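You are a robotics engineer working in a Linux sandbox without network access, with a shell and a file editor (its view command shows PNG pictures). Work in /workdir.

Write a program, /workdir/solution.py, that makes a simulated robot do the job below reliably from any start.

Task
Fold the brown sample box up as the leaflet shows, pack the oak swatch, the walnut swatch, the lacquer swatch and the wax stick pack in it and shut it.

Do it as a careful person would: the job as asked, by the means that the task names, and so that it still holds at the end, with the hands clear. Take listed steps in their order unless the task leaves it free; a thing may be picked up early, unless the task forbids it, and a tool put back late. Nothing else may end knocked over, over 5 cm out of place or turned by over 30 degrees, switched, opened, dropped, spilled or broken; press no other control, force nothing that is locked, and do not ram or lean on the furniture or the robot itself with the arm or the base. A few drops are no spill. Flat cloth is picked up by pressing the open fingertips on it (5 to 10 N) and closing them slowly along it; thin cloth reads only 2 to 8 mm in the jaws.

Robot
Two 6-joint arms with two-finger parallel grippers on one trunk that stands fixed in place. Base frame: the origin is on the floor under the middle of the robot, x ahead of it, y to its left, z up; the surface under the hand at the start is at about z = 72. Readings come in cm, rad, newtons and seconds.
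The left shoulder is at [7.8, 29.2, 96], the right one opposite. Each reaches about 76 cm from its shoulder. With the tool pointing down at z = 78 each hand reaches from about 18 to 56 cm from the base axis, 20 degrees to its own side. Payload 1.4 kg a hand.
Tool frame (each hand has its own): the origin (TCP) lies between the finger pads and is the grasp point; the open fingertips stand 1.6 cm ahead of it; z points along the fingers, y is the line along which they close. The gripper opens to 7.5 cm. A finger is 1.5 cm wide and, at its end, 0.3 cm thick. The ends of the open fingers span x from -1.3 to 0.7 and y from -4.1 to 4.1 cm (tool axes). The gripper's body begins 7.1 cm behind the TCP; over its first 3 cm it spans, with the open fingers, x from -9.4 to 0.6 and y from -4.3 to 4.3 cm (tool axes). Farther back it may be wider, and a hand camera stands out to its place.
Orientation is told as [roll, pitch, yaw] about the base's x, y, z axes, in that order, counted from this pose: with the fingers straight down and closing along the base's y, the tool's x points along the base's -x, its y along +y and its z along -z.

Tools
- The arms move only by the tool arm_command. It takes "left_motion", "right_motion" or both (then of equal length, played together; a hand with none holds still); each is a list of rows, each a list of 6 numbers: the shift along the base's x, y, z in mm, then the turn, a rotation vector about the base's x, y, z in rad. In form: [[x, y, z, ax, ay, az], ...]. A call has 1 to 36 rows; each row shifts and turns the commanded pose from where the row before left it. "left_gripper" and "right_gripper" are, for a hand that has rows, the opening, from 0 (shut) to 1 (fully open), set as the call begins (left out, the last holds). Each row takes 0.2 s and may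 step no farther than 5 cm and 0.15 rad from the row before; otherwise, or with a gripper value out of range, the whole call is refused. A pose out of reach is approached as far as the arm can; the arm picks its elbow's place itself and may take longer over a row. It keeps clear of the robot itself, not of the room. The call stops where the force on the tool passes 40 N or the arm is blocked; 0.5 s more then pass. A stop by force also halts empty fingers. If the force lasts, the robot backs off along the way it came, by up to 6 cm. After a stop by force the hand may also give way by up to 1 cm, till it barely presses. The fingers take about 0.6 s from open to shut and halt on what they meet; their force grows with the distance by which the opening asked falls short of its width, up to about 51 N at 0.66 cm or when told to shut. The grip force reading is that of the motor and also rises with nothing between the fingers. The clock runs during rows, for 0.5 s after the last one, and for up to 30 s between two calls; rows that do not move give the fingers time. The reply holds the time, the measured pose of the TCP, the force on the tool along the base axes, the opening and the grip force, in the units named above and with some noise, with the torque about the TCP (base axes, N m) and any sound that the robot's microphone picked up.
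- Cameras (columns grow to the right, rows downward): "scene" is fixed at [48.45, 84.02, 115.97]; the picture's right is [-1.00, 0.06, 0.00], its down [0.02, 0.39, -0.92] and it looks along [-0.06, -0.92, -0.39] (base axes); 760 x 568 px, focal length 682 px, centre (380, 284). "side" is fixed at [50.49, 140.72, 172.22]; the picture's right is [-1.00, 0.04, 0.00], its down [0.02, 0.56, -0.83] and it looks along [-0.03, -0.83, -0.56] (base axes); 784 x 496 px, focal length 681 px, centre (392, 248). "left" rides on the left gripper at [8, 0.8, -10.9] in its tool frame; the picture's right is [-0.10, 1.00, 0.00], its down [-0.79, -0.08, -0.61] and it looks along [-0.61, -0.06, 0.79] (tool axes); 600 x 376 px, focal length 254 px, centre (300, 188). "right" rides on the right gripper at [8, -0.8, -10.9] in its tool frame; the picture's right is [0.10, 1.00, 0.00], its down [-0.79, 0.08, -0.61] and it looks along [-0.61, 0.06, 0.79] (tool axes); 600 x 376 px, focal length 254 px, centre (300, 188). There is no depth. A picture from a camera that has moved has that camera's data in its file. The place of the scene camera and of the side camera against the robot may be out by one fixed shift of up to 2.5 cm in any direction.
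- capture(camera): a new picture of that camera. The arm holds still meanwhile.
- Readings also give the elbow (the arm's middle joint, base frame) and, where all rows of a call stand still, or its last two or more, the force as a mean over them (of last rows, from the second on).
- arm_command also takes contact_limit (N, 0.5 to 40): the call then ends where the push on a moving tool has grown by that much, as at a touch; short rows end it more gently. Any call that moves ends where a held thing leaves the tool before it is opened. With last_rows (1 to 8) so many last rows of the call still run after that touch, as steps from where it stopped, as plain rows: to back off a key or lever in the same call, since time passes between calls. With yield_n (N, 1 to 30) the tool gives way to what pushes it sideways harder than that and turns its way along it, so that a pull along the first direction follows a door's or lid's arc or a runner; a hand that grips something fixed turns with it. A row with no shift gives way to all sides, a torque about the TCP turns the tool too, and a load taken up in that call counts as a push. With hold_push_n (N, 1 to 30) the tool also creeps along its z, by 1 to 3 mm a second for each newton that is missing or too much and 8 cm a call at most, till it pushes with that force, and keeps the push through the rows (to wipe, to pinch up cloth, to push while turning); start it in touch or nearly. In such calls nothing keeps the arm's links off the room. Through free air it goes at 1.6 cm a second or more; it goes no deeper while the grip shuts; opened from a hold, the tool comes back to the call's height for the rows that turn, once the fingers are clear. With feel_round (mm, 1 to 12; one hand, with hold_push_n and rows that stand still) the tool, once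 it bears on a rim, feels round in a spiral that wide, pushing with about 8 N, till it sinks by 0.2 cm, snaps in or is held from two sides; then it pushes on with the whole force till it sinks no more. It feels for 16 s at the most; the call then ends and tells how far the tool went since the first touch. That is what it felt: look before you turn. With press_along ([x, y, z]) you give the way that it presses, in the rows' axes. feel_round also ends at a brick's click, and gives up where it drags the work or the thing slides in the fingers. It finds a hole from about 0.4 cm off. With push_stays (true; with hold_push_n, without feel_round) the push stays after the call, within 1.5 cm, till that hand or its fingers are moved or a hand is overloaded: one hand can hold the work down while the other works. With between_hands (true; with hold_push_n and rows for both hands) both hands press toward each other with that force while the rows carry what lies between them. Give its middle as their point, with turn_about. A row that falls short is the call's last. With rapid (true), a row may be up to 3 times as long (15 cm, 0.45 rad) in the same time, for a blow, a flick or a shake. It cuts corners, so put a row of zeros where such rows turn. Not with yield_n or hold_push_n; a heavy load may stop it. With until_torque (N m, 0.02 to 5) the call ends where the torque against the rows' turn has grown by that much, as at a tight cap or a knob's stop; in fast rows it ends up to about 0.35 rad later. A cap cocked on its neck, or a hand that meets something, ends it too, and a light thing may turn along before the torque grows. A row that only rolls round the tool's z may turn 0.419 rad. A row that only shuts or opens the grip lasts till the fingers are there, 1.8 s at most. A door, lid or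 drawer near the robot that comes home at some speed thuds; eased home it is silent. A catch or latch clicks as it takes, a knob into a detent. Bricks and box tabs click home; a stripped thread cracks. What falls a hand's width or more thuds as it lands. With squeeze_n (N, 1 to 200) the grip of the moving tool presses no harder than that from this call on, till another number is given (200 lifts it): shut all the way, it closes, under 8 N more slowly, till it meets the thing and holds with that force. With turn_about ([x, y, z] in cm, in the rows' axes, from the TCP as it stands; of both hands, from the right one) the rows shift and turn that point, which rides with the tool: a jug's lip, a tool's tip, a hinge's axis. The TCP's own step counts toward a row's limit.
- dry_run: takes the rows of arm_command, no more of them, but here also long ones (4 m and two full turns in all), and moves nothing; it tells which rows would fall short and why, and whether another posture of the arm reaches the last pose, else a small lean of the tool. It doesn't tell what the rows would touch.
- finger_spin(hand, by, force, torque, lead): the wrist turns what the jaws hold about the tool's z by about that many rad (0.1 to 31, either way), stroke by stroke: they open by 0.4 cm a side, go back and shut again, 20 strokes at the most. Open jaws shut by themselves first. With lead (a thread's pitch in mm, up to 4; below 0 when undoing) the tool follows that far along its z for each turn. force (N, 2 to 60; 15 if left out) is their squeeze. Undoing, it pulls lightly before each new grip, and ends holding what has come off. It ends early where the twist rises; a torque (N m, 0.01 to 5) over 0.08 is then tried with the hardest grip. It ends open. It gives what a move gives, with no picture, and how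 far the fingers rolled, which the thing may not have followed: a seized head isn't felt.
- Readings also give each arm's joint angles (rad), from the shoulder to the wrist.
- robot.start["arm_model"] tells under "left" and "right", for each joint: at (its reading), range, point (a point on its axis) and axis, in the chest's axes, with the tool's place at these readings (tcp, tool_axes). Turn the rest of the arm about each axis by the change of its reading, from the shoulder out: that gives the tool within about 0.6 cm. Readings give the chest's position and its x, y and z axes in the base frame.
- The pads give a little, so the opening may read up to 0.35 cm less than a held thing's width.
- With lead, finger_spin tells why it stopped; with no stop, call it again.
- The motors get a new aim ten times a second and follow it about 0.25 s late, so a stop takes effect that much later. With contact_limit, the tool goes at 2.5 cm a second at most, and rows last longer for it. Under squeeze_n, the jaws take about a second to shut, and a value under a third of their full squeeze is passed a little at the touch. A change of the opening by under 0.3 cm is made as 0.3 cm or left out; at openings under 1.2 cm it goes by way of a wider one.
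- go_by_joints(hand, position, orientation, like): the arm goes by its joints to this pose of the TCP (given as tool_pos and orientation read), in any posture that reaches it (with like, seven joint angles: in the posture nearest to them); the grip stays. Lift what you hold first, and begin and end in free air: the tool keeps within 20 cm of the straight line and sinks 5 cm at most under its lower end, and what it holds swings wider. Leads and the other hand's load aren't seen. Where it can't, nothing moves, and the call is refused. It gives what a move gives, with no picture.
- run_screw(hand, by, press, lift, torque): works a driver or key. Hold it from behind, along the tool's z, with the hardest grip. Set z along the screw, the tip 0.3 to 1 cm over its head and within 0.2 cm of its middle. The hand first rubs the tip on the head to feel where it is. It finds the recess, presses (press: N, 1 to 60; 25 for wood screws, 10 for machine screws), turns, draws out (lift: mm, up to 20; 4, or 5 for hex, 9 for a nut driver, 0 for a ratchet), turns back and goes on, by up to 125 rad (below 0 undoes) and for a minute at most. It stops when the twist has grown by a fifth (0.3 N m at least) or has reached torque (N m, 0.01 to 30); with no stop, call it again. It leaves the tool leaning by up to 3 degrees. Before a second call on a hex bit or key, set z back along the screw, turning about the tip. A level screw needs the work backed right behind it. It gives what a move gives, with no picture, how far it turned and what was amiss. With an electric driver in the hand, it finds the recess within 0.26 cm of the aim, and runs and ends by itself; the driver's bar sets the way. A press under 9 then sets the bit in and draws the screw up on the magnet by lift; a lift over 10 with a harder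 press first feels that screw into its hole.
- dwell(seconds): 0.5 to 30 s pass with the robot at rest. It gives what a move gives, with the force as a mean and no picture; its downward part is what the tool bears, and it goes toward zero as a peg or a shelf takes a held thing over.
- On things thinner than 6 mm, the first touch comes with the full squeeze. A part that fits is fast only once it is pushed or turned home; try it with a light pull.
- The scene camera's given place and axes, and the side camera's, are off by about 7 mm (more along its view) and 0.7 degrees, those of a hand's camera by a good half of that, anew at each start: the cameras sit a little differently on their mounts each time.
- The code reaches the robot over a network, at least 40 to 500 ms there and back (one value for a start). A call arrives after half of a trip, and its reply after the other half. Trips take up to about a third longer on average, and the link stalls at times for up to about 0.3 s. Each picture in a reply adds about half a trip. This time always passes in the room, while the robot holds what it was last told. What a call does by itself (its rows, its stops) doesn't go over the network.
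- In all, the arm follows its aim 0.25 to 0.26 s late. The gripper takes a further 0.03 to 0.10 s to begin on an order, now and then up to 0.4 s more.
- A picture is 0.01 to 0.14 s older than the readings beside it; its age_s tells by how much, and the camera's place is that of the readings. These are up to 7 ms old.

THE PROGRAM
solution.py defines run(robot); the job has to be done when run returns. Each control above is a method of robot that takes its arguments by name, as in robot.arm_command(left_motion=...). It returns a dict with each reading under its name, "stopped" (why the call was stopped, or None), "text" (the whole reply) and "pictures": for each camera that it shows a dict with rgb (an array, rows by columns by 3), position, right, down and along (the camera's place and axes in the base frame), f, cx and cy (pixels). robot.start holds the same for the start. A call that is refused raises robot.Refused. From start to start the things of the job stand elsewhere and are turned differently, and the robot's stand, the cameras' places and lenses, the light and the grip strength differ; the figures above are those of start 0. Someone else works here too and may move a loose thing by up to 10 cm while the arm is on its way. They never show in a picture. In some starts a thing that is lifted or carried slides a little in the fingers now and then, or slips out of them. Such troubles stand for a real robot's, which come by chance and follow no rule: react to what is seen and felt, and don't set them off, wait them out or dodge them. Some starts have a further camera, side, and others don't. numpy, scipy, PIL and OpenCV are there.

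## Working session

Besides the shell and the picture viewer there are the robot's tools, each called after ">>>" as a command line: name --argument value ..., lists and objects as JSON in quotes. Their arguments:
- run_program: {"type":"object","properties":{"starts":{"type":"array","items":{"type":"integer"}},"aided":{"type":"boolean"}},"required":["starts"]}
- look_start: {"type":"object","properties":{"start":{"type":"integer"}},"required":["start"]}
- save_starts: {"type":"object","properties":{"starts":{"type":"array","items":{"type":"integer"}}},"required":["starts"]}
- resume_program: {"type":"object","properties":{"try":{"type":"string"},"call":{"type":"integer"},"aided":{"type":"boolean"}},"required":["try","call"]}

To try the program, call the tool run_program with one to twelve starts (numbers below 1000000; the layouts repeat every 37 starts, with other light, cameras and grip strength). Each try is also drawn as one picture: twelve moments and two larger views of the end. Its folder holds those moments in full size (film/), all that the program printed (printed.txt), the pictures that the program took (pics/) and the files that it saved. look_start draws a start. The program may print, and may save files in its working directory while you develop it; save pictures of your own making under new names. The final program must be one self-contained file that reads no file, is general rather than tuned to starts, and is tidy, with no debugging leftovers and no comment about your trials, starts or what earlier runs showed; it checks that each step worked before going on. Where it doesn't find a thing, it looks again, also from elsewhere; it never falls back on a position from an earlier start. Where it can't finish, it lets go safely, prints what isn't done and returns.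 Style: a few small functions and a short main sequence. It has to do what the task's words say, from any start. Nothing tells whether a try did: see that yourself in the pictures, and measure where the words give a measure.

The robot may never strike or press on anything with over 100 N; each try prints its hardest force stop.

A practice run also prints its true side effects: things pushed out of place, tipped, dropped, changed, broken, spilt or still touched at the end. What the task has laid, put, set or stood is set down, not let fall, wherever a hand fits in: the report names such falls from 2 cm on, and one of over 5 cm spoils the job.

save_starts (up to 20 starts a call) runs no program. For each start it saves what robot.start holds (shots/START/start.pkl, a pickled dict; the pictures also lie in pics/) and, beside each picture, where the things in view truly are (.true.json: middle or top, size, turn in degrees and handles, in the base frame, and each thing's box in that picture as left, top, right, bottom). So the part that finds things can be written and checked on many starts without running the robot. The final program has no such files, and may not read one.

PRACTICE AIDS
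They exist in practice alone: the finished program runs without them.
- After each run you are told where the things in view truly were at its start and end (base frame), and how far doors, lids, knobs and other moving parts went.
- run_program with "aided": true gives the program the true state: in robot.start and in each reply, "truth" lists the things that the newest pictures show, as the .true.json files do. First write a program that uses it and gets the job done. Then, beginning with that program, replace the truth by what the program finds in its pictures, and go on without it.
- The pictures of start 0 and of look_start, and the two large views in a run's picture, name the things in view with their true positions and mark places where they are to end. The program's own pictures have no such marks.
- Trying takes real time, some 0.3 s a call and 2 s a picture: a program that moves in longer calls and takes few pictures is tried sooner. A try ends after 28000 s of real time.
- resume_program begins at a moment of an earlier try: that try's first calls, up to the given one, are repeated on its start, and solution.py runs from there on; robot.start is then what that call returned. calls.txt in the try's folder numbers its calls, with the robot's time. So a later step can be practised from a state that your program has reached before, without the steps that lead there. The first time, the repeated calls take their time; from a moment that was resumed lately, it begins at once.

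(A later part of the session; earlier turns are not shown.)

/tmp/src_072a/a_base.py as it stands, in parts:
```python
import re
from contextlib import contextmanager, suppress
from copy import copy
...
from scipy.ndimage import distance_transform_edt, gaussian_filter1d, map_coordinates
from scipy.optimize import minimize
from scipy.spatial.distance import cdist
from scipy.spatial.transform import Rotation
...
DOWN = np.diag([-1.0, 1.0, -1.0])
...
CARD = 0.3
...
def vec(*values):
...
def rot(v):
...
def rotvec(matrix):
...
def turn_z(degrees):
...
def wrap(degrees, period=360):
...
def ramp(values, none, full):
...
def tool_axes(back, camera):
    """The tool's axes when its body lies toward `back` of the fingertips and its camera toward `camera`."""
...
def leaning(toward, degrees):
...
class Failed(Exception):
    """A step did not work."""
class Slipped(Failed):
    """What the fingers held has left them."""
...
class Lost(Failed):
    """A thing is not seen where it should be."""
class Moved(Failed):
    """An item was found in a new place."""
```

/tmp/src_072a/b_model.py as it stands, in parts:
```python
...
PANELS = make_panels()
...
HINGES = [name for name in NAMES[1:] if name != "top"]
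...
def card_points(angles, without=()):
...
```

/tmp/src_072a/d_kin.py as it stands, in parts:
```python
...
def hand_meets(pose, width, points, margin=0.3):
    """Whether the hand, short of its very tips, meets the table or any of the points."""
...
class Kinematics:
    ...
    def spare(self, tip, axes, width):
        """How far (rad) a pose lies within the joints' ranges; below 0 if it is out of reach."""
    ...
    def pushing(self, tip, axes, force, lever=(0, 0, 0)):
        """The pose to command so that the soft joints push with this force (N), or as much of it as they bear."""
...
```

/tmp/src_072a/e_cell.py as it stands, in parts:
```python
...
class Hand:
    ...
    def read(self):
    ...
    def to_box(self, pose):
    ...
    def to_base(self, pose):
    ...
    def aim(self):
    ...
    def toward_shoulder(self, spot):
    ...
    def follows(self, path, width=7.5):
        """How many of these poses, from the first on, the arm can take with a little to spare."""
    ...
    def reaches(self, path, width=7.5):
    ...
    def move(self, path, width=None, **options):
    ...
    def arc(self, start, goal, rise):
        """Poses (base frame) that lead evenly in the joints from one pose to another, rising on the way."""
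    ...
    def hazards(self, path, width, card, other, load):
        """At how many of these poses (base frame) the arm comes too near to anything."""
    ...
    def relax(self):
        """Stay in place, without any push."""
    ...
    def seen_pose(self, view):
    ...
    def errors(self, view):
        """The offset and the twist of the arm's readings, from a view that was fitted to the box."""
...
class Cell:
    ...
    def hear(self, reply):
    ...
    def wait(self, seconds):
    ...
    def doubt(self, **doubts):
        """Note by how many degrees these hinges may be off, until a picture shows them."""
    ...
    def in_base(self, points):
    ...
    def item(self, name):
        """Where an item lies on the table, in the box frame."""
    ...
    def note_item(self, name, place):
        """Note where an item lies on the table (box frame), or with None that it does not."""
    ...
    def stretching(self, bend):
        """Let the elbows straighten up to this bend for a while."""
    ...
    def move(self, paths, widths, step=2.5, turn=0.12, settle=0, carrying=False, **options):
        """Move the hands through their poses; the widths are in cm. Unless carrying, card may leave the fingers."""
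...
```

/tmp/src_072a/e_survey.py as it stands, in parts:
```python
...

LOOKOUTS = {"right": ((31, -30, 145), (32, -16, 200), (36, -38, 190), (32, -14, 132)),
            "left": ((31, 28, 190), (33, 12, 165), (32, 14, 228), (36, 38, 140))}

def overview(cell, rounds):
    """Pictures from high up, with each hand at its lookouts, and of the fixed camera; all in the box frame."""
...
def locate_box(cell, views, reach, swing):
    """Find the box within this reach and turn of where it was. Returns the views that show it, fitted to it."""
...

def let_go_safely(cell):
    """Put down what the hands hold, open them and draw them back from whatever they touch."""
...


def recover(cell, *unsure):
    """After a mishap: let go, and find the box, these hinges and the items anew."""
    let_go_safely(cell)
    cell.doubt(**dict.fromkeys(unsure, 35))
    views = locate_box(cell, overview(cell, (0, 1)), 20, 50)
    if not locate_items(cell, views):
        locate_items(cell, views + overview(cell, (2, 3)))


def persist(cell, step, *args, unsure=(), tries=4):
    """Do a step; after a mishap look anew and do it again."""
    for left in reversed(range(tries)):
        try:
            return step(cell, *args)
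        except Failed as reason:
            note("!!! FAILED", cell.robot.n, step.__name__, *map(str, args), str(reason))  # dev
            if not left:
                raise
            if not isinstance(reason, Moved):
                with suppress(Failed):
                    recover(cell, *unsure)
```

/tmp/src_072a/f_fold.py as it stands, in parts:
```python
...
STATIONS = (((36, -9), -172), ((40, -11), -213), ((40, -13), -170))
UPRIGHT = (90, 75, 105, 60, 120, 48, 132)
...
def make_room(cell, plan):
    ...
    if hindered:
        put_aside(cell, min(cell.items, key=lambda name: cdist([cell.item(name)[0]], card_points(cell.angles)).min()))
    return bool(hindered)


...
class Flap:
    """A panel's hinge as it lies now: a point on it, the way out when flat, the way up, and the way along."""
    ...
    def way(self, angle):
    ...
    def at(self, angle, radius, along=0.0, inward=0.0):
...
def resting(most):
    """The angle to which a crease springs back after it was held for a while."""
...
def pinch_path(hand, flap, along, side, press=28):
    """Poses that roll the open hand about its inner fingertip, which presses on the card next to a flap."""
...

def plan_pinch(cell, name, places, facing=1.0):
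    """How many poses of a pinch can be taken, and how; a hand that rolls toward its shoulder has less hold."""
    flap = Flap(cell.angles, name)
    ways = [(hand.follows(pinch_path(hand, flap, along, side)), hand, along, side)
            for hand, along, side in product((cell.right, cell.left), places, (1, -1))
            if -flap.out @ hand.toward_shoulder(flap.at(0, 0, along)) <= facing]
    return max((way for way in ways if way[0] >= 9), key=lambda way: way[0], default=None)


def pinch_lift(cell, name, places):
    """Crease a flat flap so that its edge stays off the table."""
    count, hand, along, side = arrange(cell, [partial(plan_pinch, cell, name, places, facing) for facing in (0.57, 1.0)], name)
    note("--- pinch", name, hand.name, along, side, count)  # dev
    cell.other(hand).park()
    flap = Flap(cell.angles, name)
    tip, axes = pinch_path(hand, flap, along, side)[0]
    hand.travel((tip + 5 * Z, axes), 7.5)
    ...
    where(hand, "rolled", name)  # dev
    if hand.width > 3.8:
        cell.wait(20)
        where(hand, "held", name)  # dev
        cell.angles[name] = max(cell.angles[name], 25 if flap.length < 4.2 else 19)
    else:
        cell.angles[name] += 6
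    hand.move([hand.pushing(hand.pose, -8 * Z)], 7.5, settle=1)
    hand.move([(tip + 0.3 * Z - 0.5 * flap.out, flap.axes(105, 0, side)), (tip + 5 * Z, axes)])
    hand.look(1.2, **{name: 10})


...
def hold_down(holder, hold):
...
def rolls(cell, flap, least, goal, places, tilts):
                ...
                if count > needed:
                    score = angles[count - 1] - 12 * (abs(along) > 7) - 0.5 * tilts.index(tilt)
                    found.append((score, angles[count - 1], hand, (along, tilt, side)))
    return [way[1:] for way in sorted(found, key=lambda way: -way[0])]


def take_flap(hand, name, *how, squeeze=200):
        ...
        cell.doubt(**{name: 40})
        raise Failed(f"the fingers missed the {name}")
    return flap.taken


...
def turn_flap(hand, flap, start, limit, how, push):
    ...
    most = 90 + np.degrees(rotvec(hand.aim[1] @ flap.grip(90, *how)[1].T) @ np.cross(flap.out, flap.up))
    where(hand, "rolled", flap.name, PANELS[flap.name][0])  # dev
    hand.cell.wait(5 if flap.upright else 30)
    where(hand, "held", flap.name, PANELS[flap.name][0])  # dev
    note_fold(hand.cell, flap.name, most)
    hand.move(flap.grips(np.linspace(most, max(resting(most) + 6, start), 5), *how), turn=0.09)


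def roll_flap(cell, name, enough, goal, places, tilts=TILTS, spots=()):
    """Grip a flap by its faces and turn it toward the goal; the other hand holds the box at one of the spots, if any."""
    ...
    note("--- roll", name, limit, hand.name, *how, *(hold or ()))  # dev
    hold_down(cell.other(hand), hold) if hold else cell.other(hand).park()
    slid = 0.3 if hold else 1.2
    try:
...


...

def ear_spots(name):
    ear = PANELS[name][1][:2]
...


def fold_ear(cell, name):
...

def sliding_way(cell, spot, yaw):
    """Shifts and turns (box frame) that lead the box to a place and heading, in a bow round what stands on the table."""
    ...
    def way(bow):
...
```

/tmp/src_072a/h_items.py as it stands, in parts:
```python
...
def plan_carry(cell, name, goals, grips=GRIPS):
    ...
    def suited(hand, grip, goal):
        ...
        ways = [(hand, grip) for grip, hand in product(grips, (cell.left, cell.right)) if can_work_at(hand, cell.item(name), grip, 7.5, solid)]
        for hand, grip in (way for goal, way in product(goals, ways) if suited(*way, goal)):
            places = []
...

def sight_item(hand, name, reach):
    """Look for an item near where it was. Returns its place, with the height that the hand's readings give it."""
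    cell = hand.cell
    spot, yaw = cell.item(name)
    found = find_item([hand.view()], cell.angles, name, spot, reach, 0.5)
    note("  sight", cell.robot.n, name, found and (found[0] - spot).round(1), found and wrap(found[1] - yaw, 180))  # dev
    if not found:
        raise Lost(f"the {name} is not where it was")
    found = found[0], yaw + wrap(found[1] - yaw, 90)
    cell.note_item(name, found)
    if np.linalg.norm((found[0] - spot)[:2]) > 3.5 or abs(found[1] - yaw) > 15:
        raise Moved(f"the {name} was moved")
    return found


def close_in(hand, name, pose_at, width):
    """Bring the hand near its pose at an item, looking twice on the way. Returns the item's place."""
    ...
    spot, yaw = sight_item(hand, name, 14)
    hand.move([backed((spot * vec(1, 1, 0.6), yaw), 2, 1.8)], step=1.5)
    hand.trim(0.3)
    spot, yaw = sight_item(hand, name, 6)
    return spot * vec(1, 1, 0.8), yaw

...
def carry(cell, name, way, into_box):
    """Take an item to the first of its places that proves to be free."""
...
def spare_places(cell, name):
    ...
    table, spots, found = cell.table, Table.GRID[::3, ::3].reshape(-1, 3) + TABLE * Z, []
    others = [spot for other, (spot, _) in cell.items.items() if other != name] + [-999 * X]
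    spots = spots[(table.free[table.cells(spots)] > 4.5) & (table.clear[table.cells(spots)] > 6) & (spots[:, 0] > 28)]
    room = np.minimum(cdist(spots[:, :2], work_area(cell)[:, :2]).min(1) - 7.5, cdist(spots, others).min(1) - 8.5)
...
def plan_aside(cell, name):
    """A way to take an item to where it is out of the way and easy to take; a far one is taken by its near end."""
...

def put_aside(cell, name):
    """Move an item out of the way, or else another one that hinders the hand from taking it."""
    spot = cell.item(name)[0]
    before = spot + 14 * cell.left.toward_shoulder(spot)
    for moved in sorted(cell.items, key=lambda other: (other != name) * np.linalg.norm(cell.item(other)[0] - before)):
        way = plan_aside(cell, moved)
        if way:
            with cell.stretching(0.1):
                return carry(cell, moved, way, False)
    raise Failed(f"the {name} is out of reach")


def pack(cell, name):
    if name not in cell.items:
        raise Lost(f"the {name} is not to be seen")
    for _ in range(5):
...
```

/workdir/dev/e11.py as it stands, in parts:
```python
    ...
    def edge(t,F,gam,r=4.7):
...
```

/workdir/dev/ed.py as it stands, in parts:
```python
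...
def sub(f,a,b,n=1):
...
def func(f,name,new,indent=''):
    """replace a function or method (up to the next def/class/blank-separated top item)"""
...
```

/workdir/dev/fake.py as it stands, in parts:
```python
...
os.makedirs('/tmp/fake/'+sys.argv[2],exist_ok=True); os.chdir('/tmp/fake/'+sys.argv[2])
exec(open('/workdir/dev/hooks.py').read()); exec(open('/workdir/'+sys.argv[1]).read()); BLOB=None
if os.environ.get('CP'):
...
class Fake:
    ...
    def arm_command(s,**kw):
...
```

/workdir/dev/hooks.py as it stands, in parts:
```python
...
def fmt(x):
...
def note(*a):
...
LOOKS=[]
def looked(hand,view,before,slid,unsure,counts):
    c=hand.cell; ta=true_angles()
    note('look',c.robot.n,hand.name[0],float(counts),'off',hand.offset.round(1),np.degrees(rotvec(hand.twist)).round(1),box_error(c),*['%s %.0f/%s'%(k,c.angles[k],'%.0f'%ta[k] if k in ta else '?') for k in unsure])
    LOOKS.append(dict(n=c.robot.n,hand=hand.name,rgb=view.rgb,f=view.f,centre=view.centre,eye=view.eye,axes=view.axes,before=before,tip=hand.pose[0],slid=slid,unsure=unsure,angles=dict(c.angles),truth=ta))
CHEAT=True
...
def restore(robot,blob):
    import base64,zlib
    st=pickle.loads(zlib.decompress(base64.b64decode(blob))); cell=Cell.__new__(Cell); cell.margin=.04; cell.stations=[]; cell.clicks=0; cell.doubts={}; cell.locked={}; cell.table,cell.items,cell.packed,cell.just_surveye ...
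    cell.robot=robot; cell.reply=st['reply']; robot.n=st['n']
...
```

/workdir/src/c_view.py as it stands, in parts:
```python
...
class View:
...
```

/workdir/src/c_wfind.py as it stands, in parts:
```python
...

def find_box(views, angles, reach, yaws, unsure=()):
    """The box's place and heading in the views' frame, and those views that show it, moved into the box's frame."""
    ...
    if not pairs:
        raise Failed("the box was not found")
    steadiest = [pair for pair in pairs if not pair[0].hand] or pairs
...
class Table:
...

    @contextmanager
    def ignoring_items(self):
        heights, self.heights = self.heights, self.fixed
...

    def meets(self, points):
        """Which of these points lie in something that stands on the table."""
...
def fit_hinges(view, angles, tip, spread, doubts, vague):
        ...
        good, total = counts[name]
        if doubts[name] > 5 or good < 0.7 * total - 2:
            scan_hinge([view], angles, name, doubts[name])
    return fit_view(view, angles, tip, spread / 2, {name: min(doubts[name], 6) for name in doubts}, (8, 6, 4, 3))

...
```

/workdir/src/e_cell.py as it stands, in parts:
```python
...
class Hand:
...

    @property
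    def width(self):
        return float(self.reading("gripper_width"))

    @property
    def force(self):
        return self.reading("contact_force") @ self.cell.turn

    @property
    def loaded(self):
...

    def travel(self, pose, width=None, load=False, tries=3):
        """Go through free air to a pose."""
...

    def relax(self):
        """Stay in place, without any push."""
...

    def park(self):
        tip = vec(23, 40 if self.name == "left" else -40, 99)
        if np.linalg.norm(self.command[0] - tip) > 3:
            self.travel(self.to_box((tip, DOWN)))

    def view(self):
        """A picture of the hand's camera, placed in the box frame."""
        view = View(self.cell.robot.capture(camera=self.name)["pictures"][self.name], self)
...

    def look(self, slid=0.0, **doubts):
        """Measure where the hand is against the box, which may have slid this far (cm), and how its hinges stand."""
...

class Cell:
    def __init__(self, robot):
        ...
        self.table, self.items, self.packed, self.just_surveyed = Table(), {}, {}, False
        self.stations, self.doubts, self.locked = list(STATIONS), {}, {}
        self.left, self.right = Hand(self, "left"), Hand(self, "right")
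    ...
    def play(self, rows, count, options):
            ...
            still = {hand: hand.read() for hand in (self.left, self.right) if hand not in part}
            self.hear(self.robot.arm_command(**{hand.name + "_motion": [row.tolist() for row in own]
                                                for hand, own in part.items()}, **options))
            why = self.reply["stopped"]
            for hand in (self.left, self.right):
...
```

View /tmp/m.png

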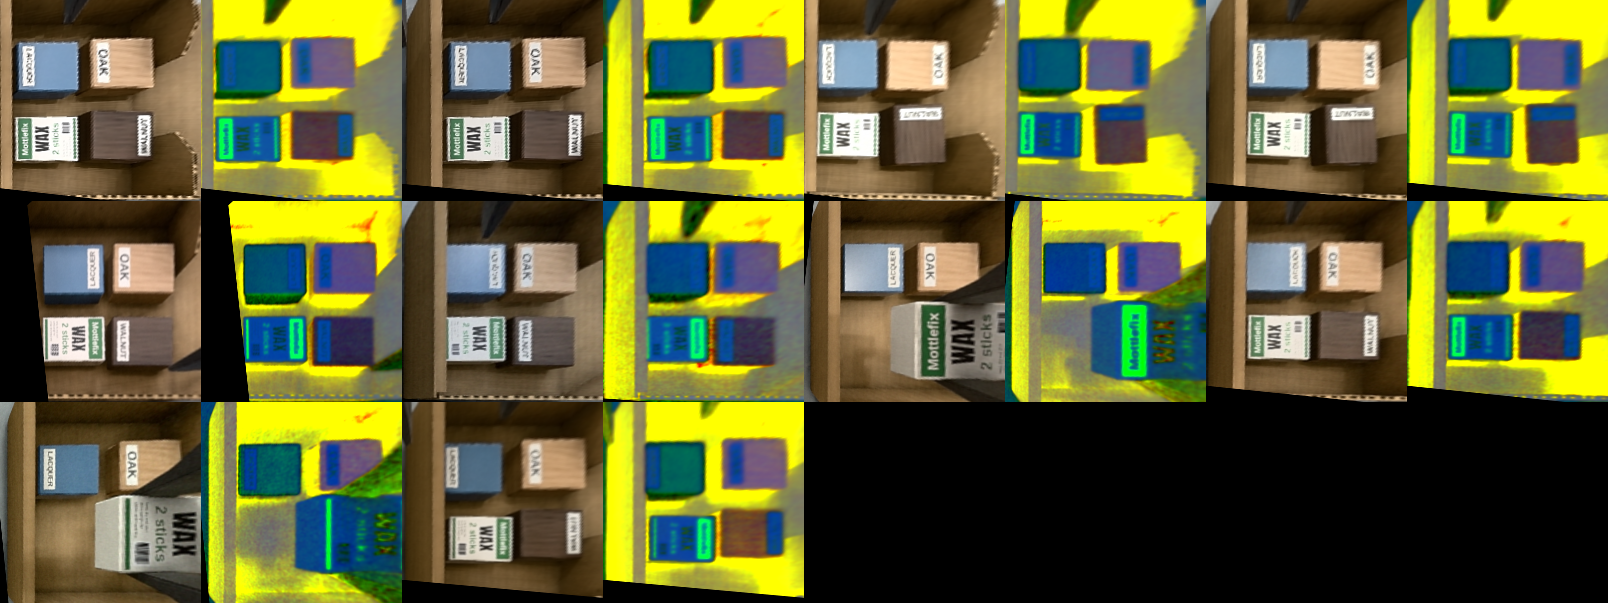

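```bash
cd /workdir; cat > /tmp/e2.py <<'E'
exec(open('/workdir/dev/ed.py').read())
sub('a_base.py','from contextlib','from collections import Counter\nfrom contextlib')
sub('a_base.py','from scipy.optimize import minimize\n','')
# ---- perception
sub('c_wfind.py','''def find_box(views''','''def find_packed(view, angles, name):
    """The item's foot and heading in the box, or None; the items' tops are cooler or less green than the card."""
    card, grid = (card_mask(view, angles) > 0) & (robot_parts(view) == 0), plane((0, 0), 7.5, 0.25, 2.2)
    warmth, green = (tint - np.median(tint[card]) for tint in view.tints[:2])
    top = view.flat(view.shares[name] * np.maximum(ramp(green, -0.012, -0.03), ramp(warmth, -0.15, -0.3)), grid)
    found = []
    for yaw in range(0, 180, 15):
        shape = (np.abs(plane((0, 0), 3.75, 0.25) @ turn_z(yaw)) < vec(*ITEMS[name]) / 2).all(2)
        filled = cv2.filter2D(top, -1, shape / shape.sum(), borderType=cv2.BORDER_CONSTANT)
        found.append((filled.max(), vec(*grid[np.unravel_index(filled.argmax(), filled.shape)][:2], CARD), yaw))
    fill, spot, yaw = max(found, key=lambda way: way[0])
    note("  inside", name, fill, spot, yaw)  # dev
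    return (spot, yaw) if fill > 0.36 else None


def find_box(views''')
func('c_view.py','scan_hinge','''def scan_hinge(views, angles, name, doubt, reach=0):
    """Set a hinge to the angle that the pictures bear out best; one far from the expected angle needs good proof."""
    def score(angle):
        return sum(support(view, {**angles, name: angle}, 3 if len(views) == 1 else 1.5) for view in views) - surprise(angle - angles[name], doubt)

    low, high = -45 if "ear" in name else -3, 183 if name == "inner" else 122
    steps = [step for step in range(-180, 181, 5) if abs(step) <= max(15 + 3 * doubt, reach) and (low < angles[name] + step < high or not step)]
    angles[name] = max(max((angles[name] + step for step in steps), key=score) + vec(0, -3, -1.5, 1.5, 3), key=score)
''')
sub('c_wfind.py','''        if doubts[name] > 5 or good < 0.7 * total - 2:
            scan_hinge([view], angles, name, doubts[name])
''','''        if doubts[name] > 5 or good < 0.7 * total - 2:
            scan_hinge([view], angles, name, doubts[name], 120 * (doubts[name] > 5 and good < 0.4 * total))
''')
# ---- cell
s=open('/workdir/src/e_cell.py').read()
a=s.index('    def travel('); b=s.index('    def relax(')
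s=s[:a]+'''    def way_to(self, pose, width, load=False):
        """The cost and the poses (base frame) of the safest way through free air to a pose."""
        other = self.cell.other(self)
        card, other = card_points(self.cell.angles), other.arm.shape(*other.read(), round(other.width, 1))
        paths = [self.arc(self.command, self.to_base(pose), rise) for rise in (0, 4, 9, 15, 22)]
        return min(((100 * self.hazards(path, round(width, 1), card, other, load) + len(path), path) for path in paths), key=lambda way: way[0])

    def travel(self, pose, width=None, load=False, tries=3):
        """Go through free air to a pose."""
        if self.arm.spare(*self.to_base(pose), self.width if width is None else width) < -0.02:
            raise Failed(f"the {self.name} hand cannot reach {np.round(pose[0])}")
        path = self.way_to(pose, max(self.width, width or 0), load)[1]
        note("  hazards", self.name, self.way_to(pose, max(self.width, width or 0), load)[0] // 100) if HAZ and self.way_to(pose, max(self.width, width or 0), load)[0] > 99 else 0  # dev
        self.lead = np.zeros(3)
        try:
            self.move([self.to_box(pose) for pose in path], width, step=2.5 if load else 4.5, turn=0.1 if load else 0.145, carrying=load)
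        except FellShort:
            if tries == 1:
                raise
            self.travel(pose, width, load, tries - 1)
        tip, axes = self.read()
        if np.linalg.norm(tip - self.command[0]) > 1.2 or np.linalg.norm(rotvec(axes @ self.command[1].T)) > 0.021:
            note("resync", self.name, tip - self.command[0])  # dev
            self.command = tip, axes

'''+s[b:]
a=s.index('    def park('); b=s.index('    def view(')
s=s[:a]+'''    @property
    def parking(self):
        return self.to_box((vec(23, 40 if self.name == "left" else -40, 99), DOWN))

    def park(self):
        if np.linalg.norm(self.aim[0] - self.parking[0]) > 3:
            self.travel(self.parking)

'''+s[b:]
a=s.index('    def look('); b=s.index('class Cell:')
s=s[:a]+'''    def fitted_view(self, slid):
        """The hand's pose, its view fitted to the box, the hinges' angles, and how many edge points of each panel were found."""
        cell, view = self.cell, self.view()
        doubts = {**{name: 3 for name in HINGES if abs(cell.angles[name]) > 8 and name not in cell.locked}, **cell.doubts}
        fit = fit_close(view, cell.angles, self.pose[0], slid, doubts)
        fit[0].dev = (dict(cell.angles), view.eye, view.axes), slid, dict(cell.doubts), cell.robot.n, self.pose[0]  # dev
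        return self.pose, *fit

    def look(self, slid=0.0, **doubts):
        """Measure where the hand is against the box, which may have slid this far (cm), and how its hinges stand.

        A poor view is taken again from higher up. Returns the view.
        """
        cell, pose = self.cell, self.aim
        cell.doubt(**doubts)
        fits, higher = [self.fitted_view(slid)], (pose[0] + 3.5 * (Z - pose[1][:, 2]), pose[1])
        if fitted_share(fits[0][-1]) < 0.65 and not self.loaded and self.reaches([higher], self.width):
            note("  second look", fitted_share(fits[0][-1]))  # dev
            self.move([higher])
            fits.append(self.fitted_view(slid))
            self.move([pose])
        (tip, axes), view, angles, counts = max(fits, key=lambda fit: fitted_share(fit[-1]))
        if fitted_share(counts) < (0.3 if cell.just_surveyed else 0.55):
            looked(self, view, fitted_share(counts))  # dev
            raise Lost("the box is not where it should be")
        cell.angles, cell.just_surveyed = angles, False
        cell.doubts = {name: doubt for name, doubt in cell.doubts.items() if not borne_out(counts, name)}
        (seen, seen_axes), blame = self.seen_pose(view), slid ** 2 / (slid ** 2 + 0.3 ** 2)
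        anchor = cell.in_base(tip)
        cell.turn = cell.turn @ rot(-rotvec(seen_axes @ axes.T)[2] * Z)
        cell.origin = anchor - cell.turn @ (tip + blame * (seen - tip) * vec(1, 1, 0))
        self.offset, self.twist = self.errors(view)
        drift = 0.1 * (cell.left.offset + cell.right.offset) * vec(1, 1, 0)
        cell.origin, cell.left.offset, cell.right.offset = cell.origin - drift, cell.left.offset - drift, cell.right.offset - drift
        looked(self, view, fitted_share(counts))  # dev
        return view


'''+s[b:]
s=s.replace('''self.stations, self.doubts, self.locked = list(STATIONS), {}, {}''','''self.stations, self.doubts, self.locked, self.tried = list(STATIONS), {}, {}, Counter()''')
s=s.replace('''            self.hear(self.robot.arm_command(**{hand.name + "_motion": [row.tolist() for row in own]
                                                for hand, own in part.items()}, **options))
''','''            try:
                self.hear(self.robot.arm_command(**{hand.name + "_motion": [row.tolist() for row in own] for hand, own in part.items()}, **options))
            except self.robot.Refused as reason:
                raise Failed(f"a move was refused: {reason}") from reason
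''')
s=s.replace('''    @contextmanager
    def supposing(''','''    def park(self):
        """Take both hands out of the way, first the one that has the clearer way."""
        for hand in sorted((self.left, self.right), key=lambda hand: hand.way_to(hand.parking, hand.width)[0]):
            hand.park()

    @contextmanager
    def supposing(''')
open('/workdir/src/e_cell.py','w').write(s)
h=open('/workdir/dev/hooks.py').read()
h=h.replace('''def looked(hand,view,before,slid,unsure,counts):
    c=hand.cell; ta=true_angles()''','''HAZ=True
def looked(hand,view,counts):
    c=hand.cell; ta=true_angles(); before,slid,unsure,n,tip=view.dev''').replace("LOOKS.append(dict(n=c.robot.n,","LOOKS.append(dict(n=n,").replace("tip=hand.pose[0],slid","tip=tip,slid").replace("note('look',c.robot.n,","note('look',n,").replace("cell.doubts={}; cell.locked={};","cell.doubts={}; cell.locked={}; cell.tried=Counter();")
open('/workdir/dev/hooks.py','w').write(h)
E
python3 /tmp/e2.py; cat dev/fake.py; cat dev/dry; grep -n "def hand_meets" -A14 src/d_kin.py;  grep -n "def pushing" -A14 src/d_kin.py
```

```text
# offline dry test: a robot that goes exactly where it is told; looks do nothing.  fake.py xN.py start [x y yaw]
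import sys,os,time
exec(open('/workdir/dev/dbg.py').read())
os.makedirs('/tmp/fake/'+sys.argv[2],exist_ok=True); os.chdir('/tmp/fake/'+sys.argv[2])
exec(open('/workdir/dev/hooks.py').read()); exec(open('/workdir/'+sys.argv[1]).read()); BLOB=None
if os.environ.get('CP'):
    import base64,zlib; BLOB=base64.b64encode(zlib.compress(open('/workdir/'+os.environ['CP'],'rb').read()))
S,T=load(int(sys.argv[2])); S['truth']=list(T.values())
if len(sys.argv)>3:
    b=T['brown sample box']; b['centre'][:2]=map(float,sys.argv[3:5]); b['yaw']=float(sys.argv[5])
class Fake:
    Refused=Exception; held=4.5
    def __init__(s): s.start=S; s.r={k:v for k,v in (pickle.load(open('/workdir/'+os.environ['CP'],'rb'))['reply'] if os.environ.get('CP') else S).items() if k not in('pictures','truth')}; s.r['text']=''; s.r['stopped']=None; s.cell=None
    def arm_command(s,**kw):
        r=dict(s.r)
        for h in HANDS:
            if h+'_motion' in kw:
                p,A=readpose(r,h)
                for row in kw[h+'_motion']:
                    assert np.linalg.norm(row[:3])<=50 and np.linalg.norm(row[3:])<=.15,row
                    p=p+np.array(row[:3])/10; A=rot(row[3:])@A
                r[h+'_tool_pos']=p; r[h+'_orientation']=Rotation.from_matrix(A@DOWN).as_euler('xyz')
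                K=Kinematics(S,h)
                if K.spare(p+TIP*A[:,2],A,2)<-.1: note('UNREACH',h,p)
                if h+'_gripper' in kw: r[h+'_gripper_width']=max(7.5*kw[h+'_gripper'],s.held if kw.get('squeeze_n')==11 else 1.5 if kw.get('squeeze_n')==14 else 4.5 if kw.get('squeeze_n',200)==21 else 0.2)
                if h+'_gripper' in kw: r[h+'_grasp_force']=10. if kw[h+'_gripper']==0 else 0.
        s.r=r; return r
    def dwell(s,**kw): return dict(s.r,text='click' if kw['seconds']==4 else '')
    def capture(s,**kw): return s.r
Hand.look=lambda self,slid=0,**u: None
Hand.view=lambda self: None
def overview(cell,rounds): return []
def locate_box(cell,views,*a):
    if not os.environ.get('CP') and not cell.items: truebox(cell)
    return []
def locate_items(cell,views):
    return locate_items2(cell,views) or True
def locate_items2(cell,views):
    if not cell.items and not cell.packed:
        for n in ITEMS: cell.items[n]=vec(*TRUTH[n]['centre'][:2],72),TRUTH[n]['yaw']
def measure(self,*a):
    st=int(sys.argv[2]); self.free,self.clear=pickle.load(open('/workdir/dev/tables.pkl','rb'))[st]; self.fixed=np.clip(6*(1.5-self.clear),0,28)
Table.measure=measure
def sight_item(hand,name,reach): return hand.cell.item(name)
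def pick_up(hand,name,grip,f=pick_up):
    Fake.held=held_width(name,grip); return f(hand,name,grip)
where=lambda *a: None
Hand.touch=lambda self,pose,height=0: self.move([pose])
_n=note
note=lambda *a: None if isinstance(a[0],str) and a[0] in('  trim','TXT','  felt','  miss') else _n(*a)
t=time.time(); run(Fake()); print(open('log.txt').read()); print('%.1fs'%(time.time()-t))
#!/bin/bash
# dry xN.py starts... : offline dry tests, summary
cd /workdir; f=$1; shift; export OMP_NUM_THREADS=1 OPENBLAS_NUM_THREADS=1
printf '%s\n' "$@" | xargs -P 2 -I{} sh -c "timeout 200 python3 dev/fake.py dev/$f {} > /tmp/fake/out{}.txt 2>&1"
for s in "$@"; do o=/tmp/fake/out$s.txt; echo "$s $(grep FINISHED $o) carry $(grep -c -e '--- carry' $o) steer $(grep -c -e '--- steer' $o) haz $(grep -c hazards $o) unr $(grep -c UNREACH $o) $(tail -1 $o) | $(grep -e '--- arrange' $o | cut -d' ' -f3 | tr '\n' ' ') | $(grep FAILED $o | head -1 | cut -c5-110)"; done
20:def hand_meets(pose, width, points, margin=0.3):
21-    """Whether the hand, short of its very tips, meets the table or any of the points."""
22-    own = hand_points(width)
23-    if (own[own[:, 2] < -2] @ pose[1][2]).min() + pose[0][2] < margin:
24-        return True
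25-    x, y, z = ((points - pose[0]) @ pose[1]).T
26-    y, behind = np.abs(y), -z
27-    flare, thickness = (np.interp(behind, FINGER[:, 0], FINGER[:, i]) + margin for i in (1, 2))
28-    finger = (np.abs(behind - 5.5) < 5.5) & (x > -flare) & (x < 0.6 + margin) & (y > width / 2 - margin) & (y < width / 2 + thickness)
29-    palm = (np.abs(behind - 10.2) < 1.5 + margin) & (np.abs(x + 4.4) < 5 + margin) & (y < 4.3 + margin)
30-    wrist = (np.abs(behind - 20) < 9) & (np.hypot(x + 4.45, y) < 3 + margin)
31-    camera = (np.abs(behind - 13.6) < 1.4 + margin) & (np.abs(x - 5) < 5.3 + margin) & (y < 1.8 + margin)
32-    return (finger | palm | wrist | camera).any()
33-
34-
115:    def pushing(self, tip, axes, force, lever=(0, 0, 0)):
116-        """The pose to command so that the soft joints push with this force (N), or as much of it as they bear."""
117-        joints = self.inverse(tip, axes)
118-        at, turned, jacobian, _ = self.forward(joints)
119-        torque = (jacobian[:3].T @ force + jacobian[3:].T @ np.cross(lever, force)) / 100
120-        pushed, bent, _, _ = self.forward(joints + torque / STIFFNESS)
121-        excess = max(np.linalg.norm(pushed - at) / 11, np.linalg.norm(rotvec(bent @ turned.T)) / 0.34, 1)
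122-        pushed, bent, _, _ = self.forward(joints + torque / STIFFNESS / excess)
123-        return tip + pushed - at, bent @ turned.T @ axes
124-
125-
```

```bash
cd /workdir; cat > /tmp/e3.py <<'E'
exec(open('/workdir/dev/ed.py').read())
sub('e_survey.py','(32, -14, 132)','(30, -16, 140)'); sub('e_survey.py','(32, 14, 228)','(30, 16, 220)')
s=open('/workdir/src/e_survey.py').read()
a=s.index('def locate_items('); b=s.index('def let_go_safely(')
s=s[:a]+'''def seek_box(cell, reach, swing):
    """Find the box from the first lookouts, or else from the others."""
    try:
        return locate_box(cell, overview(cell, (0, 1)), reach, swing)
    except Lost:
        return locate_box(cell, overview(cell, (2, 3)), 45, 180)


def locate_items(cell, views):
    """Find the items that are still to be packed, first near where they were. Returns whether all are in view."""
    seen = True
    for name in [name for name in ITEMS if name not in cell.packed]:
        place = name in cell.items and find_item(views, cell.angles, name, cell.item(name)[0], 12)
        place = place or find_item(views, cell.angles, name, np.zeros(3), 65)
        if place and (not cell.table.free.any() or cell.table.near(cell.in_base(place[0]))):
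            cell.note_item(name, place)
        else:
            seen = False
    note("items", seen, *[f"{name[:3]} {fmt(spot[:2].round(1))}" for name, (spot, _) in cell.items.items()])  # dev
    return seen


def seek_items(cell, views):
    if not locate_items(cell, views):
        locate_items(cell, views + overview(cell, (2, 3)))


def survey(cell):
    """Find the box and the items, and map the table round them."""
    views = seek_box(cell, 45, 180)
    for view in views:
        if view.hand:
            view.hand.twist = view.hand.errors(view)[1]
    seek_items(cell, views)
    covered = [card_points(cell.angles)] + [plane(cell.item(name)[0], 3, 0.7).reshape(-1, 3) for name in cell.items]
    cell.table.measure(views, cell.origin, cell.turn, np.concatenate(covered))
    cell.note_item(None, None)


def inspect(cell, y, *hinges):
    """Look down on the box's middle line, at this y, and measure these hinges. Returns the view."""
    for hand, lean, swing in product((cell.right, cell.left), (8, 18, 28), (0, 30, -30)):
        toward = turn_z(swing) @ hand.toward_shoulder(y * Y)
        pose = vec(0, y, 17) + toward, tool_axes(leaning(toward, lean), toward)
        if hand.reaches([pose]):
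            cell.other(hand).park()
            hand.travel(pose, 7.5)
            return hand.look(0.4, **dict.fromkeys(hinges, 8))
    raise Failed("no hand can look down on the box")


def look_inside(cell, view):
    """Note the items that a view shows in the box. Returns the names of those that it does not."""
    places = {name: find_packed(view, cell.angles, name) for name in ITEMS if name not in cell.items}
    cell.packed.update({name: place for name, place in places.items() if place})
    return [name for name in ITEMS if not places.get(name)]


'''+s[b:]
a=s.index('def recover(')
s=s[:a]+'''def recover(cell, *unsure):
    """After a mishap: let go, and find the box, these hinges and the items anew."""
    let_go_safely(cell)
    cell.doubt(**dict.fromkeys(unsure, 35))
    cell.park()
    views = seek_box(cell, 20, 50)
    if cell.locked and len(cell.items) + len(cell.packed) < len(ITEMS):
        with suppress(Failed):
            look_inside(cell, inspect(cell, 0))
    seek_items(cell, views)


def persist(cell, step, *args, unsure=(), tries=4):
    """Do a step; after a mishap look anew and do it again. An item that was merely moved counts for less."""
    while True:
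        try:
            return step(cell, *args)
        except Failed as reason:
            note("!!! FAILED", cell.robot.n, step.__name__, *map(str, args), str(reason))  # dev
            tries -= 0.4 if isinstance(reason, Moved) else 1
            if tries <= 0:
                raise
            if not isinstance(reason, Moved):
                with suppress(Failed):
                    recover(cell, *unsure)
'''
open('/workdir/src/e_survey.py','w').write(s)
sub('c_wfind.py','raise Failed("the box was not found")','raise Lost("the box was not found")')
sub('c_wfind.py','''    def meets(self, points):''','''    def near(self, spot):
        """Whether a spot lies on the table or at its very edge."""
        return self.free[self.cells(plane(spot, 3, 1))].any()

    def meets(self, points):''')
# ---- folding
func('f_fold.py','plan_pinch','''def plan_pinch(cell, name, places, facing=1.0):
    """How many poses of a pinch can be taken, and how; a hand that rolls toward its shoulder has less hold."""
    flap, card, ways = Flap(cell.angles, name), card_points(cell.angles), []
    for hand, along, side in product((cell.right, cell.left), places, (1, -1)):
        if -flap.out @ hand.toward_shoulder(flap.at(0, 0, along)) <= facing:
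            path = pinch_path(hand, flap, along, side, 0)
            count = hand.follows(path)
            count = count >= 9 and hand.follows(pinch_path(hand, flap, along, side)[:count])
            if count >= 9:
                meets = any(hand_meets((tip + 0.5 * Z, axes), 7.5, card[card[:, 2] > 1.5], 0.5) for tip, axes in path[3:count:2])
                ways.append((count - 2 * meets - 1.5 * cell.tried["pinch", name, hand.name, along, side], (count, hand, along, side)))
    return max(ways, key=lambda way: way[0], default=(0, None))[1]
''')
sub('f_fold.py','''    cell.other(hand).park()
    flap = Flap(cell.angles, name)
    tip, axes = pinch_path''','''    cell.tried["pinch", name, hand.name, along, side] += 1
    cell.other(hand).park()
    flap = Flap(cell.angles, name)
    tip, axes = pinch_path''')
sub('f_fold.py','''    if hand.width > 3.8:
        cell.wait(20)
        where(hand, "held", name)  # dev
        cell.angles[name] = max(cell.angles[name], 25 if flap.length < 4.2 else 19)
    else:
        cell.angles[name] += 6
    hand.move([hand.pushing(hand.pose, -8 * Z)], 7.5, settle=1)
''','''    if hand.width > 2.8:
        cell.wait(20)
        where(hand, "held", name)  # dev
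        cell.angles[name] = max(cell.angles[name], 25 if flap.length < 4.2 else 19)
    else:
        cell.angles[name] += 2
    with suppress(Failed):
        hand.move([hand.pushing(hand.pose, -8 * Z)], 7.5, settle=1)
''')
sub('f_fold.py','''    hand.move([(tip + 0.3 * Z - 0.5 * flap.out, flap.axes(105, 0, side)), (tip + 5 * Z, axes)])''','''    hand.move([(tip + 0.3 * Z - 0.5 * flap.out, flap.axes(105, 0, side)), (tip + 5 * Z, axes)], 7.5)''')
sub('f_fold.py','''- 0.5 * tilts.index(tilt)
''','''- 0.5 * tilts.index(tilt) - 8 * cell.tried[flap.name, hand.name, along, tilt, side]
''')
sub('f_fold.py','''    where(hand, "rolled", flap.name, PANELS[flap.name][0])  # dev
''','''    where(hand, "rolled", flap.name, PANELS[flap.name][0])  # dev
    if hand.width < 0.08:
        hand.cell.angles[flap.name] = max(flap.now, resting(most) / 2)
        raise Slipped(f"the {flap.name} left the fingers")
''')
sub('f_fold.py','''    hold_down(cell.other(hand), hold) if hold else cell.other(hand).park()
''','''    cell.tried[name, hand.name, *how] += 1
    hold_down(cell.other(hand), hold) if hold else cell.other(hand).park()
''')
sub('f_fold.py','cell.tried[name, hand.name, *how] += 1','cell.tried[(name, hand.name, *how)] += 1')
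s=open('/workdir/src/f_fold.py').read()
a=s.index('def ear_spots('); b=s.index('def sliding_way(')
s=s[:a]+'''def fold_ear(cell, name, least=79):
    """Turn an ear past square, while the other hand holds the box by card that lies flat."""
    spots = [spot for spot in product((-5, 0, 5), (-10, -5, 0, 5, 10)) if np.linalg.norm(spot - PANELS[name][1][:2]) > 12.5]
    spots = sorted((spot for spot in spots if spot[1] > -4 or not cell.locked), key=lambda spot: abs(spot[1]) > 7)
    for attempt in range(5):
        if cell.angles[name] > (least if attempt < 2 else 70):
            return
        roll_flap(cell, name, 140, 150, (0.0,), UPRIGHT, spots)
    raise Failed(f"the {name} does not stay folded")


'''+s[b:]
open('/workdir/src/f_fold.py','w').write(s)
# ---- items
func('h_items.py','sight_item','''def sight_item(hand, name, reach):
    """Look for an item where it was, or else within a reach. Returns its place, with the height that the hand's readings give it."""
    cell, view = hand.cell, hand.view()
    spot, yaw = cell.item(name)
    *found, fill = fit_item(view, name, spot, hidden_parts(view, cell.angles), yaw)
    if fill < 0.4 or np.linalg.norm(found[0] - spot) > 4:
        found = find_item([view], cell.angles, name, spot, reach, yaw)
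    note("  sight", cell.robot.n, name, found and (found[0] - spot).round(1), found and wrap(found[1] - yaw, 180), fill)  # dev
    if not found or not cell.table.near(cell.in_base(found[0])):
        raise Lost(f"the {name} is not where it was")
    found = found[0], yaw + wrap(found[1] - yaw, 180)
    cell.note_item(name, found)
    if np.linalg.norm((found[0] - spot)[:2]) > 3.5 or abs(found[1] - yaw) > 15:
        raise Moved(f"the {name} was moved")
    return found
''')
sub('h_items.py','vec(1, 1, 0.6), yaw)','vec(1, 1, 0.8), yaw)')
sub('h_items.py','''    spot, yaw = sight_item(hand, name, 6)
    return spot * vec(1, 1, 0.8), yaw''','''    return sight_item(hand, name, 10)''')
sub('h_items.py','''        for hand, grip in (way for goal, way in product(goals, ways) if suited(*way, goal)):''','''        ways.sort(key=lambda way: cell.tried[name, way[0].name, way[1]])
        for hand, grip in (way for goal, way in product(goals, ways) if suited(*way, goal)):''')
sub('h_items.py','''        raise Failed(f"the fingers missed the {name}")
''','''        hand.cell.tried[name, hand.name, grip] += 1
        raise Failed(f"the fingers missed the {name}")
''')
sub('h_items.py','''    others = [spot for other, (spot, _) in cell.items.items() if other != name] + [-999 * X]
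''','''    others = [spot for spot, _ in cell.items.values()]
''')
func('h_items.py','put_aside','''def put_aside(cell, name):
    """Move an item out of the way, or else another one that hinders the hand from taking it."""
    spot = cell.item(name)[0]
    apart = {other: (other != name) * np.linalg.norm(cell.item(other)[0] - spot - 9 * cell.left.toward_shoulder(spot)) for other in cell.items}
    for moved in sorted((other for other in apart if apart[other] < 15), key=apart.get):
        way = plan_aside(cell, moved)
        if way:
            with cell.stretching(0.1):
                return carry(cell, moved, way, False)
    raise Failed(f"the {name} is out of reach")
''')
sub('h_items.py','''    if name not in cell.items:
        raise Lost''','''    if name in cell.packed:
        return
    if name not in cell.items:
        raise Lost''')
E
python3 /tmp/e3.py; grep -n "ear_spots" src/*.py; python3 --version
```

```text
Python 3.13.15
```

```bash
cd /workdir; for s in 0 6 10 26; do echo == $s; sed -n '/--- shut/,$p' runs/071_start$s/log.txt | grep -E "route|left off|held|off|look|horn" | tail -11 | cut -c1-135 | sed 's/boxerr.*//'; done; sed -n '/--- shut/,$p' runs/071_start22/log.txt | grep -vE "TXT|trim" | cut -c1-150 | head -24
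```

```text
== 0
  route 949 r tip [-0.2,3.7,13.1] w 0.99 g 0 F [-1,1,1] lid=28 tuck=78 
  route 950 r tip [-0.2,2.6,11.3] w 0.99 g 0 F [0,1,1] back=90 lid=40 tuck=78 
  route 951 r tip [-0.2,1.7,9.6] w 0.99 g 0 F [-2,1,1] back=90 lid=52 tuck=78 
  route 952 r tip [-0.1,1.3,8.7] w 0.99 g 0 F [0,1,5] back=90 lid=57 tuck=78 
  route 953 r tip [-0.2,0.9,7.2] w 0.97 g 0 F [-1,1,6] back=90 lid=67 tuck=94 
  route 955 r tip [-0.3,1.1,5.5] w 0.97 g 0 F [0,0,4] back=89 lid=83 tuck=106 
  left off 956 l tip [0.1,-10.6,10.5] w 2.43 g 0 F [-3,2,0] back=87 lid=87 tuck=91 
  route 957 r tip [-0.2,1.4,4.1] w 0.93 g 0 F [-1,0,14] back=88 wingR=103 lid=95 tuck=85 wingL=88 
  held 958 r tip [-0.2,1.4,4.1] w 0.93 g 0 F [-1,0,13] back=88 lid=95 tuck=85 
  off 959 r tip [0.0,5.2,13.9] w 0.99 g 0 F [0,-1,0] back=88 lid=95 tuck=85 
look 960 r 0.58 off [-0.1,-1.1,-0.4] [1.0,-2.5,1.8] 
== 6
  route 881 r tip [0.2,3.7,13.1] w 0.99 g 0 F [0,1,1] lid=28 tuck=77 
  route 882 r tip [0.2,2.4,11.3] w 0.99 g 0 F [0,0,2] back=90 lid=41 tuck=77 
  route 883 r tip [0.2,1.6,9.8] w 0.99 g 0 F [0,0,2] back=90 lid=52 tuck=77 
  route 884 r tip [0.3,1.3,9.0] w 0.99 g 0 F [1,3,6] back=90 lid=57 tuck=77 
  route 885 r tip [0.2,0.8,7.6] w 0.96 g 0 F [0,3,9] back=90 lid=68 tuck=95 
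  route 887 r tip [0.2,1.0,5.5] w 0.96 g 0 F [-1,2,8] back=89 lid=86 tuck=111 
  left off 888 l tip [-0.0,-10.6,10.8] w 2.44 g 0 F [-1,2,-1] back=87 lid=90 tuck=89 
  route 889 r tip [0.4,1.2,4.6] w 0.94 g 0 F [0,1,16] back=88 wingR=101 wingL=98 lid=95 tuck=85 
  held 890 r tip [0.4,1.2,4.6] w 0.94 g 0 F [-1,0,16] back=88 lid=95 tuck=85 
  off 891 r tip [1.6,5.2,13.7] w 0.99 g 0 F [0,-2,0] back=88 lid=95 tuck=85 
look 892 r 0.8 off [0.1,-0.7,-0.1] [0.7,-1.3,0.7] 
== 10
  route 804 r tip [-0.1,3.7,13.0] w 1.03 g 0 F [0,0,2] lid=26 tuck=80 
  route 805 r tip [-0.1,2.6,11.3] w 1.03 g 0 F [1,1,1] back=90 lid=38 tuck=80 
  route 806 r tip [-0.1,1.6,9.7] w 1.03 g 1 F [2,0,2] back=90 lid=50 tuck=80 
  route 807 r tip [-0.1,1.1,8.6] w 1.03 g 0 F [0,1,4] back=90 lid=58 tuck=81 
  route 808 r tip [-0.1,0.8,7.4] w 1.01 g 0 F [1,3,8] back=90 lid=67 tuck=94 
  route 810 r tip [-0.1,0.8,5.4] w 1.01 g 0 F [-1,-1,4] back=90 lid=85 tuck=111 
  left off 811 l tip [-0.1,-10.5,10.7] w 2.35 g 0 F [-1,1,-2] back=90 lid=86 tuck=93 
  route 812 r tip [0.1,1.2,4.4] w 0.96 g 0 F [-1,0,15] back=90 wingR=102 lid=92 tuck=88 wingL=99 
  held 813 r tip [0.1,1.2,4.4] w 0.96 g 0 F [0,0,16] back=90 lid=92 tuck=88 
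  off 814 r tip [0.3,5.5,13.7] w 1.03 g 0 F [0,-1,-2] back=87 lid=90 tuck=89 
look 815 r 0.85 off [-0.4,-0.3,-0.1] [0.2,0.7,-1.3] 
== 26
  route 924 r tip [-0.0,3.0,11.2] w 0.87 g 0 F [-1,1,1] back=90 lid=13 tuck=78 
  route 925 r tip [-0.1,2.5,9.6] w 0.87 g 0 F [-1,1,1] back=90 lid=22 tuck=78 
  route 926 r tip [-0.1,1.6,8.4] w 0.88 g 0 F [0,0,3] back=90 lid=36 
  route 927 r tip [0.1,1.0,6.9] w 0.88 g 1 F [1,0,3] back=90 lid=55 tuck=78 
  route 929 r tip [0.1,1.0,6.6] w 0.92 g 1 F [0,2,12] back=90 lid=56 tuck=80 
  route 931 r tip [0.1,1.0,5.7] w 0.83 g 0 F [0,1,15] back=90 lid=68 tuck=97 
  left off 932 l tip [-0.0,-10.6,10.9] w 3.2 g 0 F [0,1,0] back=90 lid=81 tuck=66 
  route 933 r tip [0.1,1.0,5.0] w 0.82 g 0 F [-3,1,16] back=90 lid=84 wingL=102 wingR=101 tuck=51 
  held 934 r tip [0.1,1.0,4.9] w 0.82 g 0 F [-1,0,16] back=90 lid=84 tuck=46 
  off 935 r tip [1.0,4.5,14.3] w 0.88 g 0 F [1,-1,-2] back=54 lid=52 tuck=64 
look 936 r 0.63 off [-0.3,1.4,-1.9] [-6.4,1.6,-3.3] 
--- shut 30 75 0 [-0.0,0.47,-0.88] [1.0,0.0,0.0]
look 1044 l 0.84 off [0.4,0.8,-1.1] [2.0,-1.1,-2.7] boxerr [-0.0,0.0] 0.2 back 18/-0
  horn 1048 l tip [-0.0,-7.0,4.0] w 1.22 g 11 F [0,-1,1] front=90 boxerr [-0.1,0.3] 0.2
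  horn 1050 l tip [-0.1,-6.8,3.4] w 1.52 g 11 F [1,0,1] front=90 boxerr [-0.1,0.3] 0.2
look 1052 r 0.61 off [-1.4,1.5,-0.1] [-1.2,1.2,3.1] boxerr [-2.0,-2.8] -4.0 back 29/-1 lid 7/32
  route 1054 r tip [-0.0,22.0,7.9] w 0.84 g 0 F [1,-2,0] lid=32 tuck=79 boxerr [-2.0,-2.8] -3.0
  route 1055 r tip [-0.2,19.6,10.9] w 0.84 g 0 F [-1,0,0] lid=36 tuck=79 boxerr [-2.0,-2.8] -3.0
  route 1056 r tip [-0.1,16.4,13.4] w 0.84 g 0 F [-1,1,0] lid=46 tuck=80 boxerr [-2.0,-2.8] -3.0
  route 1057 r tip [-0.2,12.8,15.2] w 0.84 g 0 F [0,3,0] lid=54 tuck=83 boxerr [-2.0,-2.8] -3.0
  route 1058 r tip [0.4,9.8,16.0] w 0.84 g 0 F [0,0,0] lid=33 tuck=79 boxerr [-2.0,-2.8] -3.0
  route 1059 r tip [0.4,6.5,16.0] w 0.84 g 0 F [-1,2,0] lid=33 tuck=79 boxerr [-2.0,-2.8] -3.0
  route 1060 r tip [0.5,4.8,14.1] w 0.84 g 0 F [-1,1,0] lid=33 tuck=79 boxerr [-2.0,-2.8] -3.0
  route 1061 r tip [0.4,3.5,12.5] w 0.84 g 0 F [1,0,0] lid=33 boxerr [-2.0,-2.8] -3.0
  route 1062 r tip [0.3,2.5,10.8] w 0.84 g 0 F [-1,1,0] lid=33 boxerr [-2.0,-2.8] -3.0
  route 1063 r tip [0.3,1.7,9.2] w 0.84 g 0 F [0,1,1] lid=33 boxerr [-2.0,-2.8] -3.0
  route 1064 r tip [0.5,1.1,7.8] w 0.84 g 0 F [1,0,1] lid=33 boxerr [-2.0,-2.8] -3.0
  route 1065 r tip [0.9,0.9,6.1] w 0.84 g 0 F [0,0,0] lid=33 boxerr [-2.0,-2.8] -3.0
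  route 1067 r tip [1.2,1.3,4.3] w 0.84 g 0 F [1,0,0] lid=33 boxerr [-2.0,-2.8] -3.0
  left off 1068 l tip [-0.1,-10.6,10.7] w 2.43 g 0 F [-1,2,0] lid=33 boxerr [-1.9,-2.7] -3.0
  route 1069 r tip [1.8,2.8,1.9] w 0.84 g 0 F [-1,0,0] lid=33 wingR=99 boxerr [-1.9,-2.7] -3.0
  held 1070 r tip [1.9,2.8,1.8] w 0.84 g 0 F [0,0,0] lid=33 boxerr [-1.9,-2.7] -3.0
  off 1071 r tip [1.6,5.2,13.6] w 0.84 g 0 F [1,-1,-1] lid=33 tuck=79 boxerr [-1.9,-2.7] -3.0
look 1072 r 0.35 off [-1.4,1.5,-0.1] [-1.2,1.2,3.1] boxerr [-1.9,-2.7] -3.0 back 90/0 lid 90/33
!!! FAILED 1072 shut_lid the box is not where it should be
```

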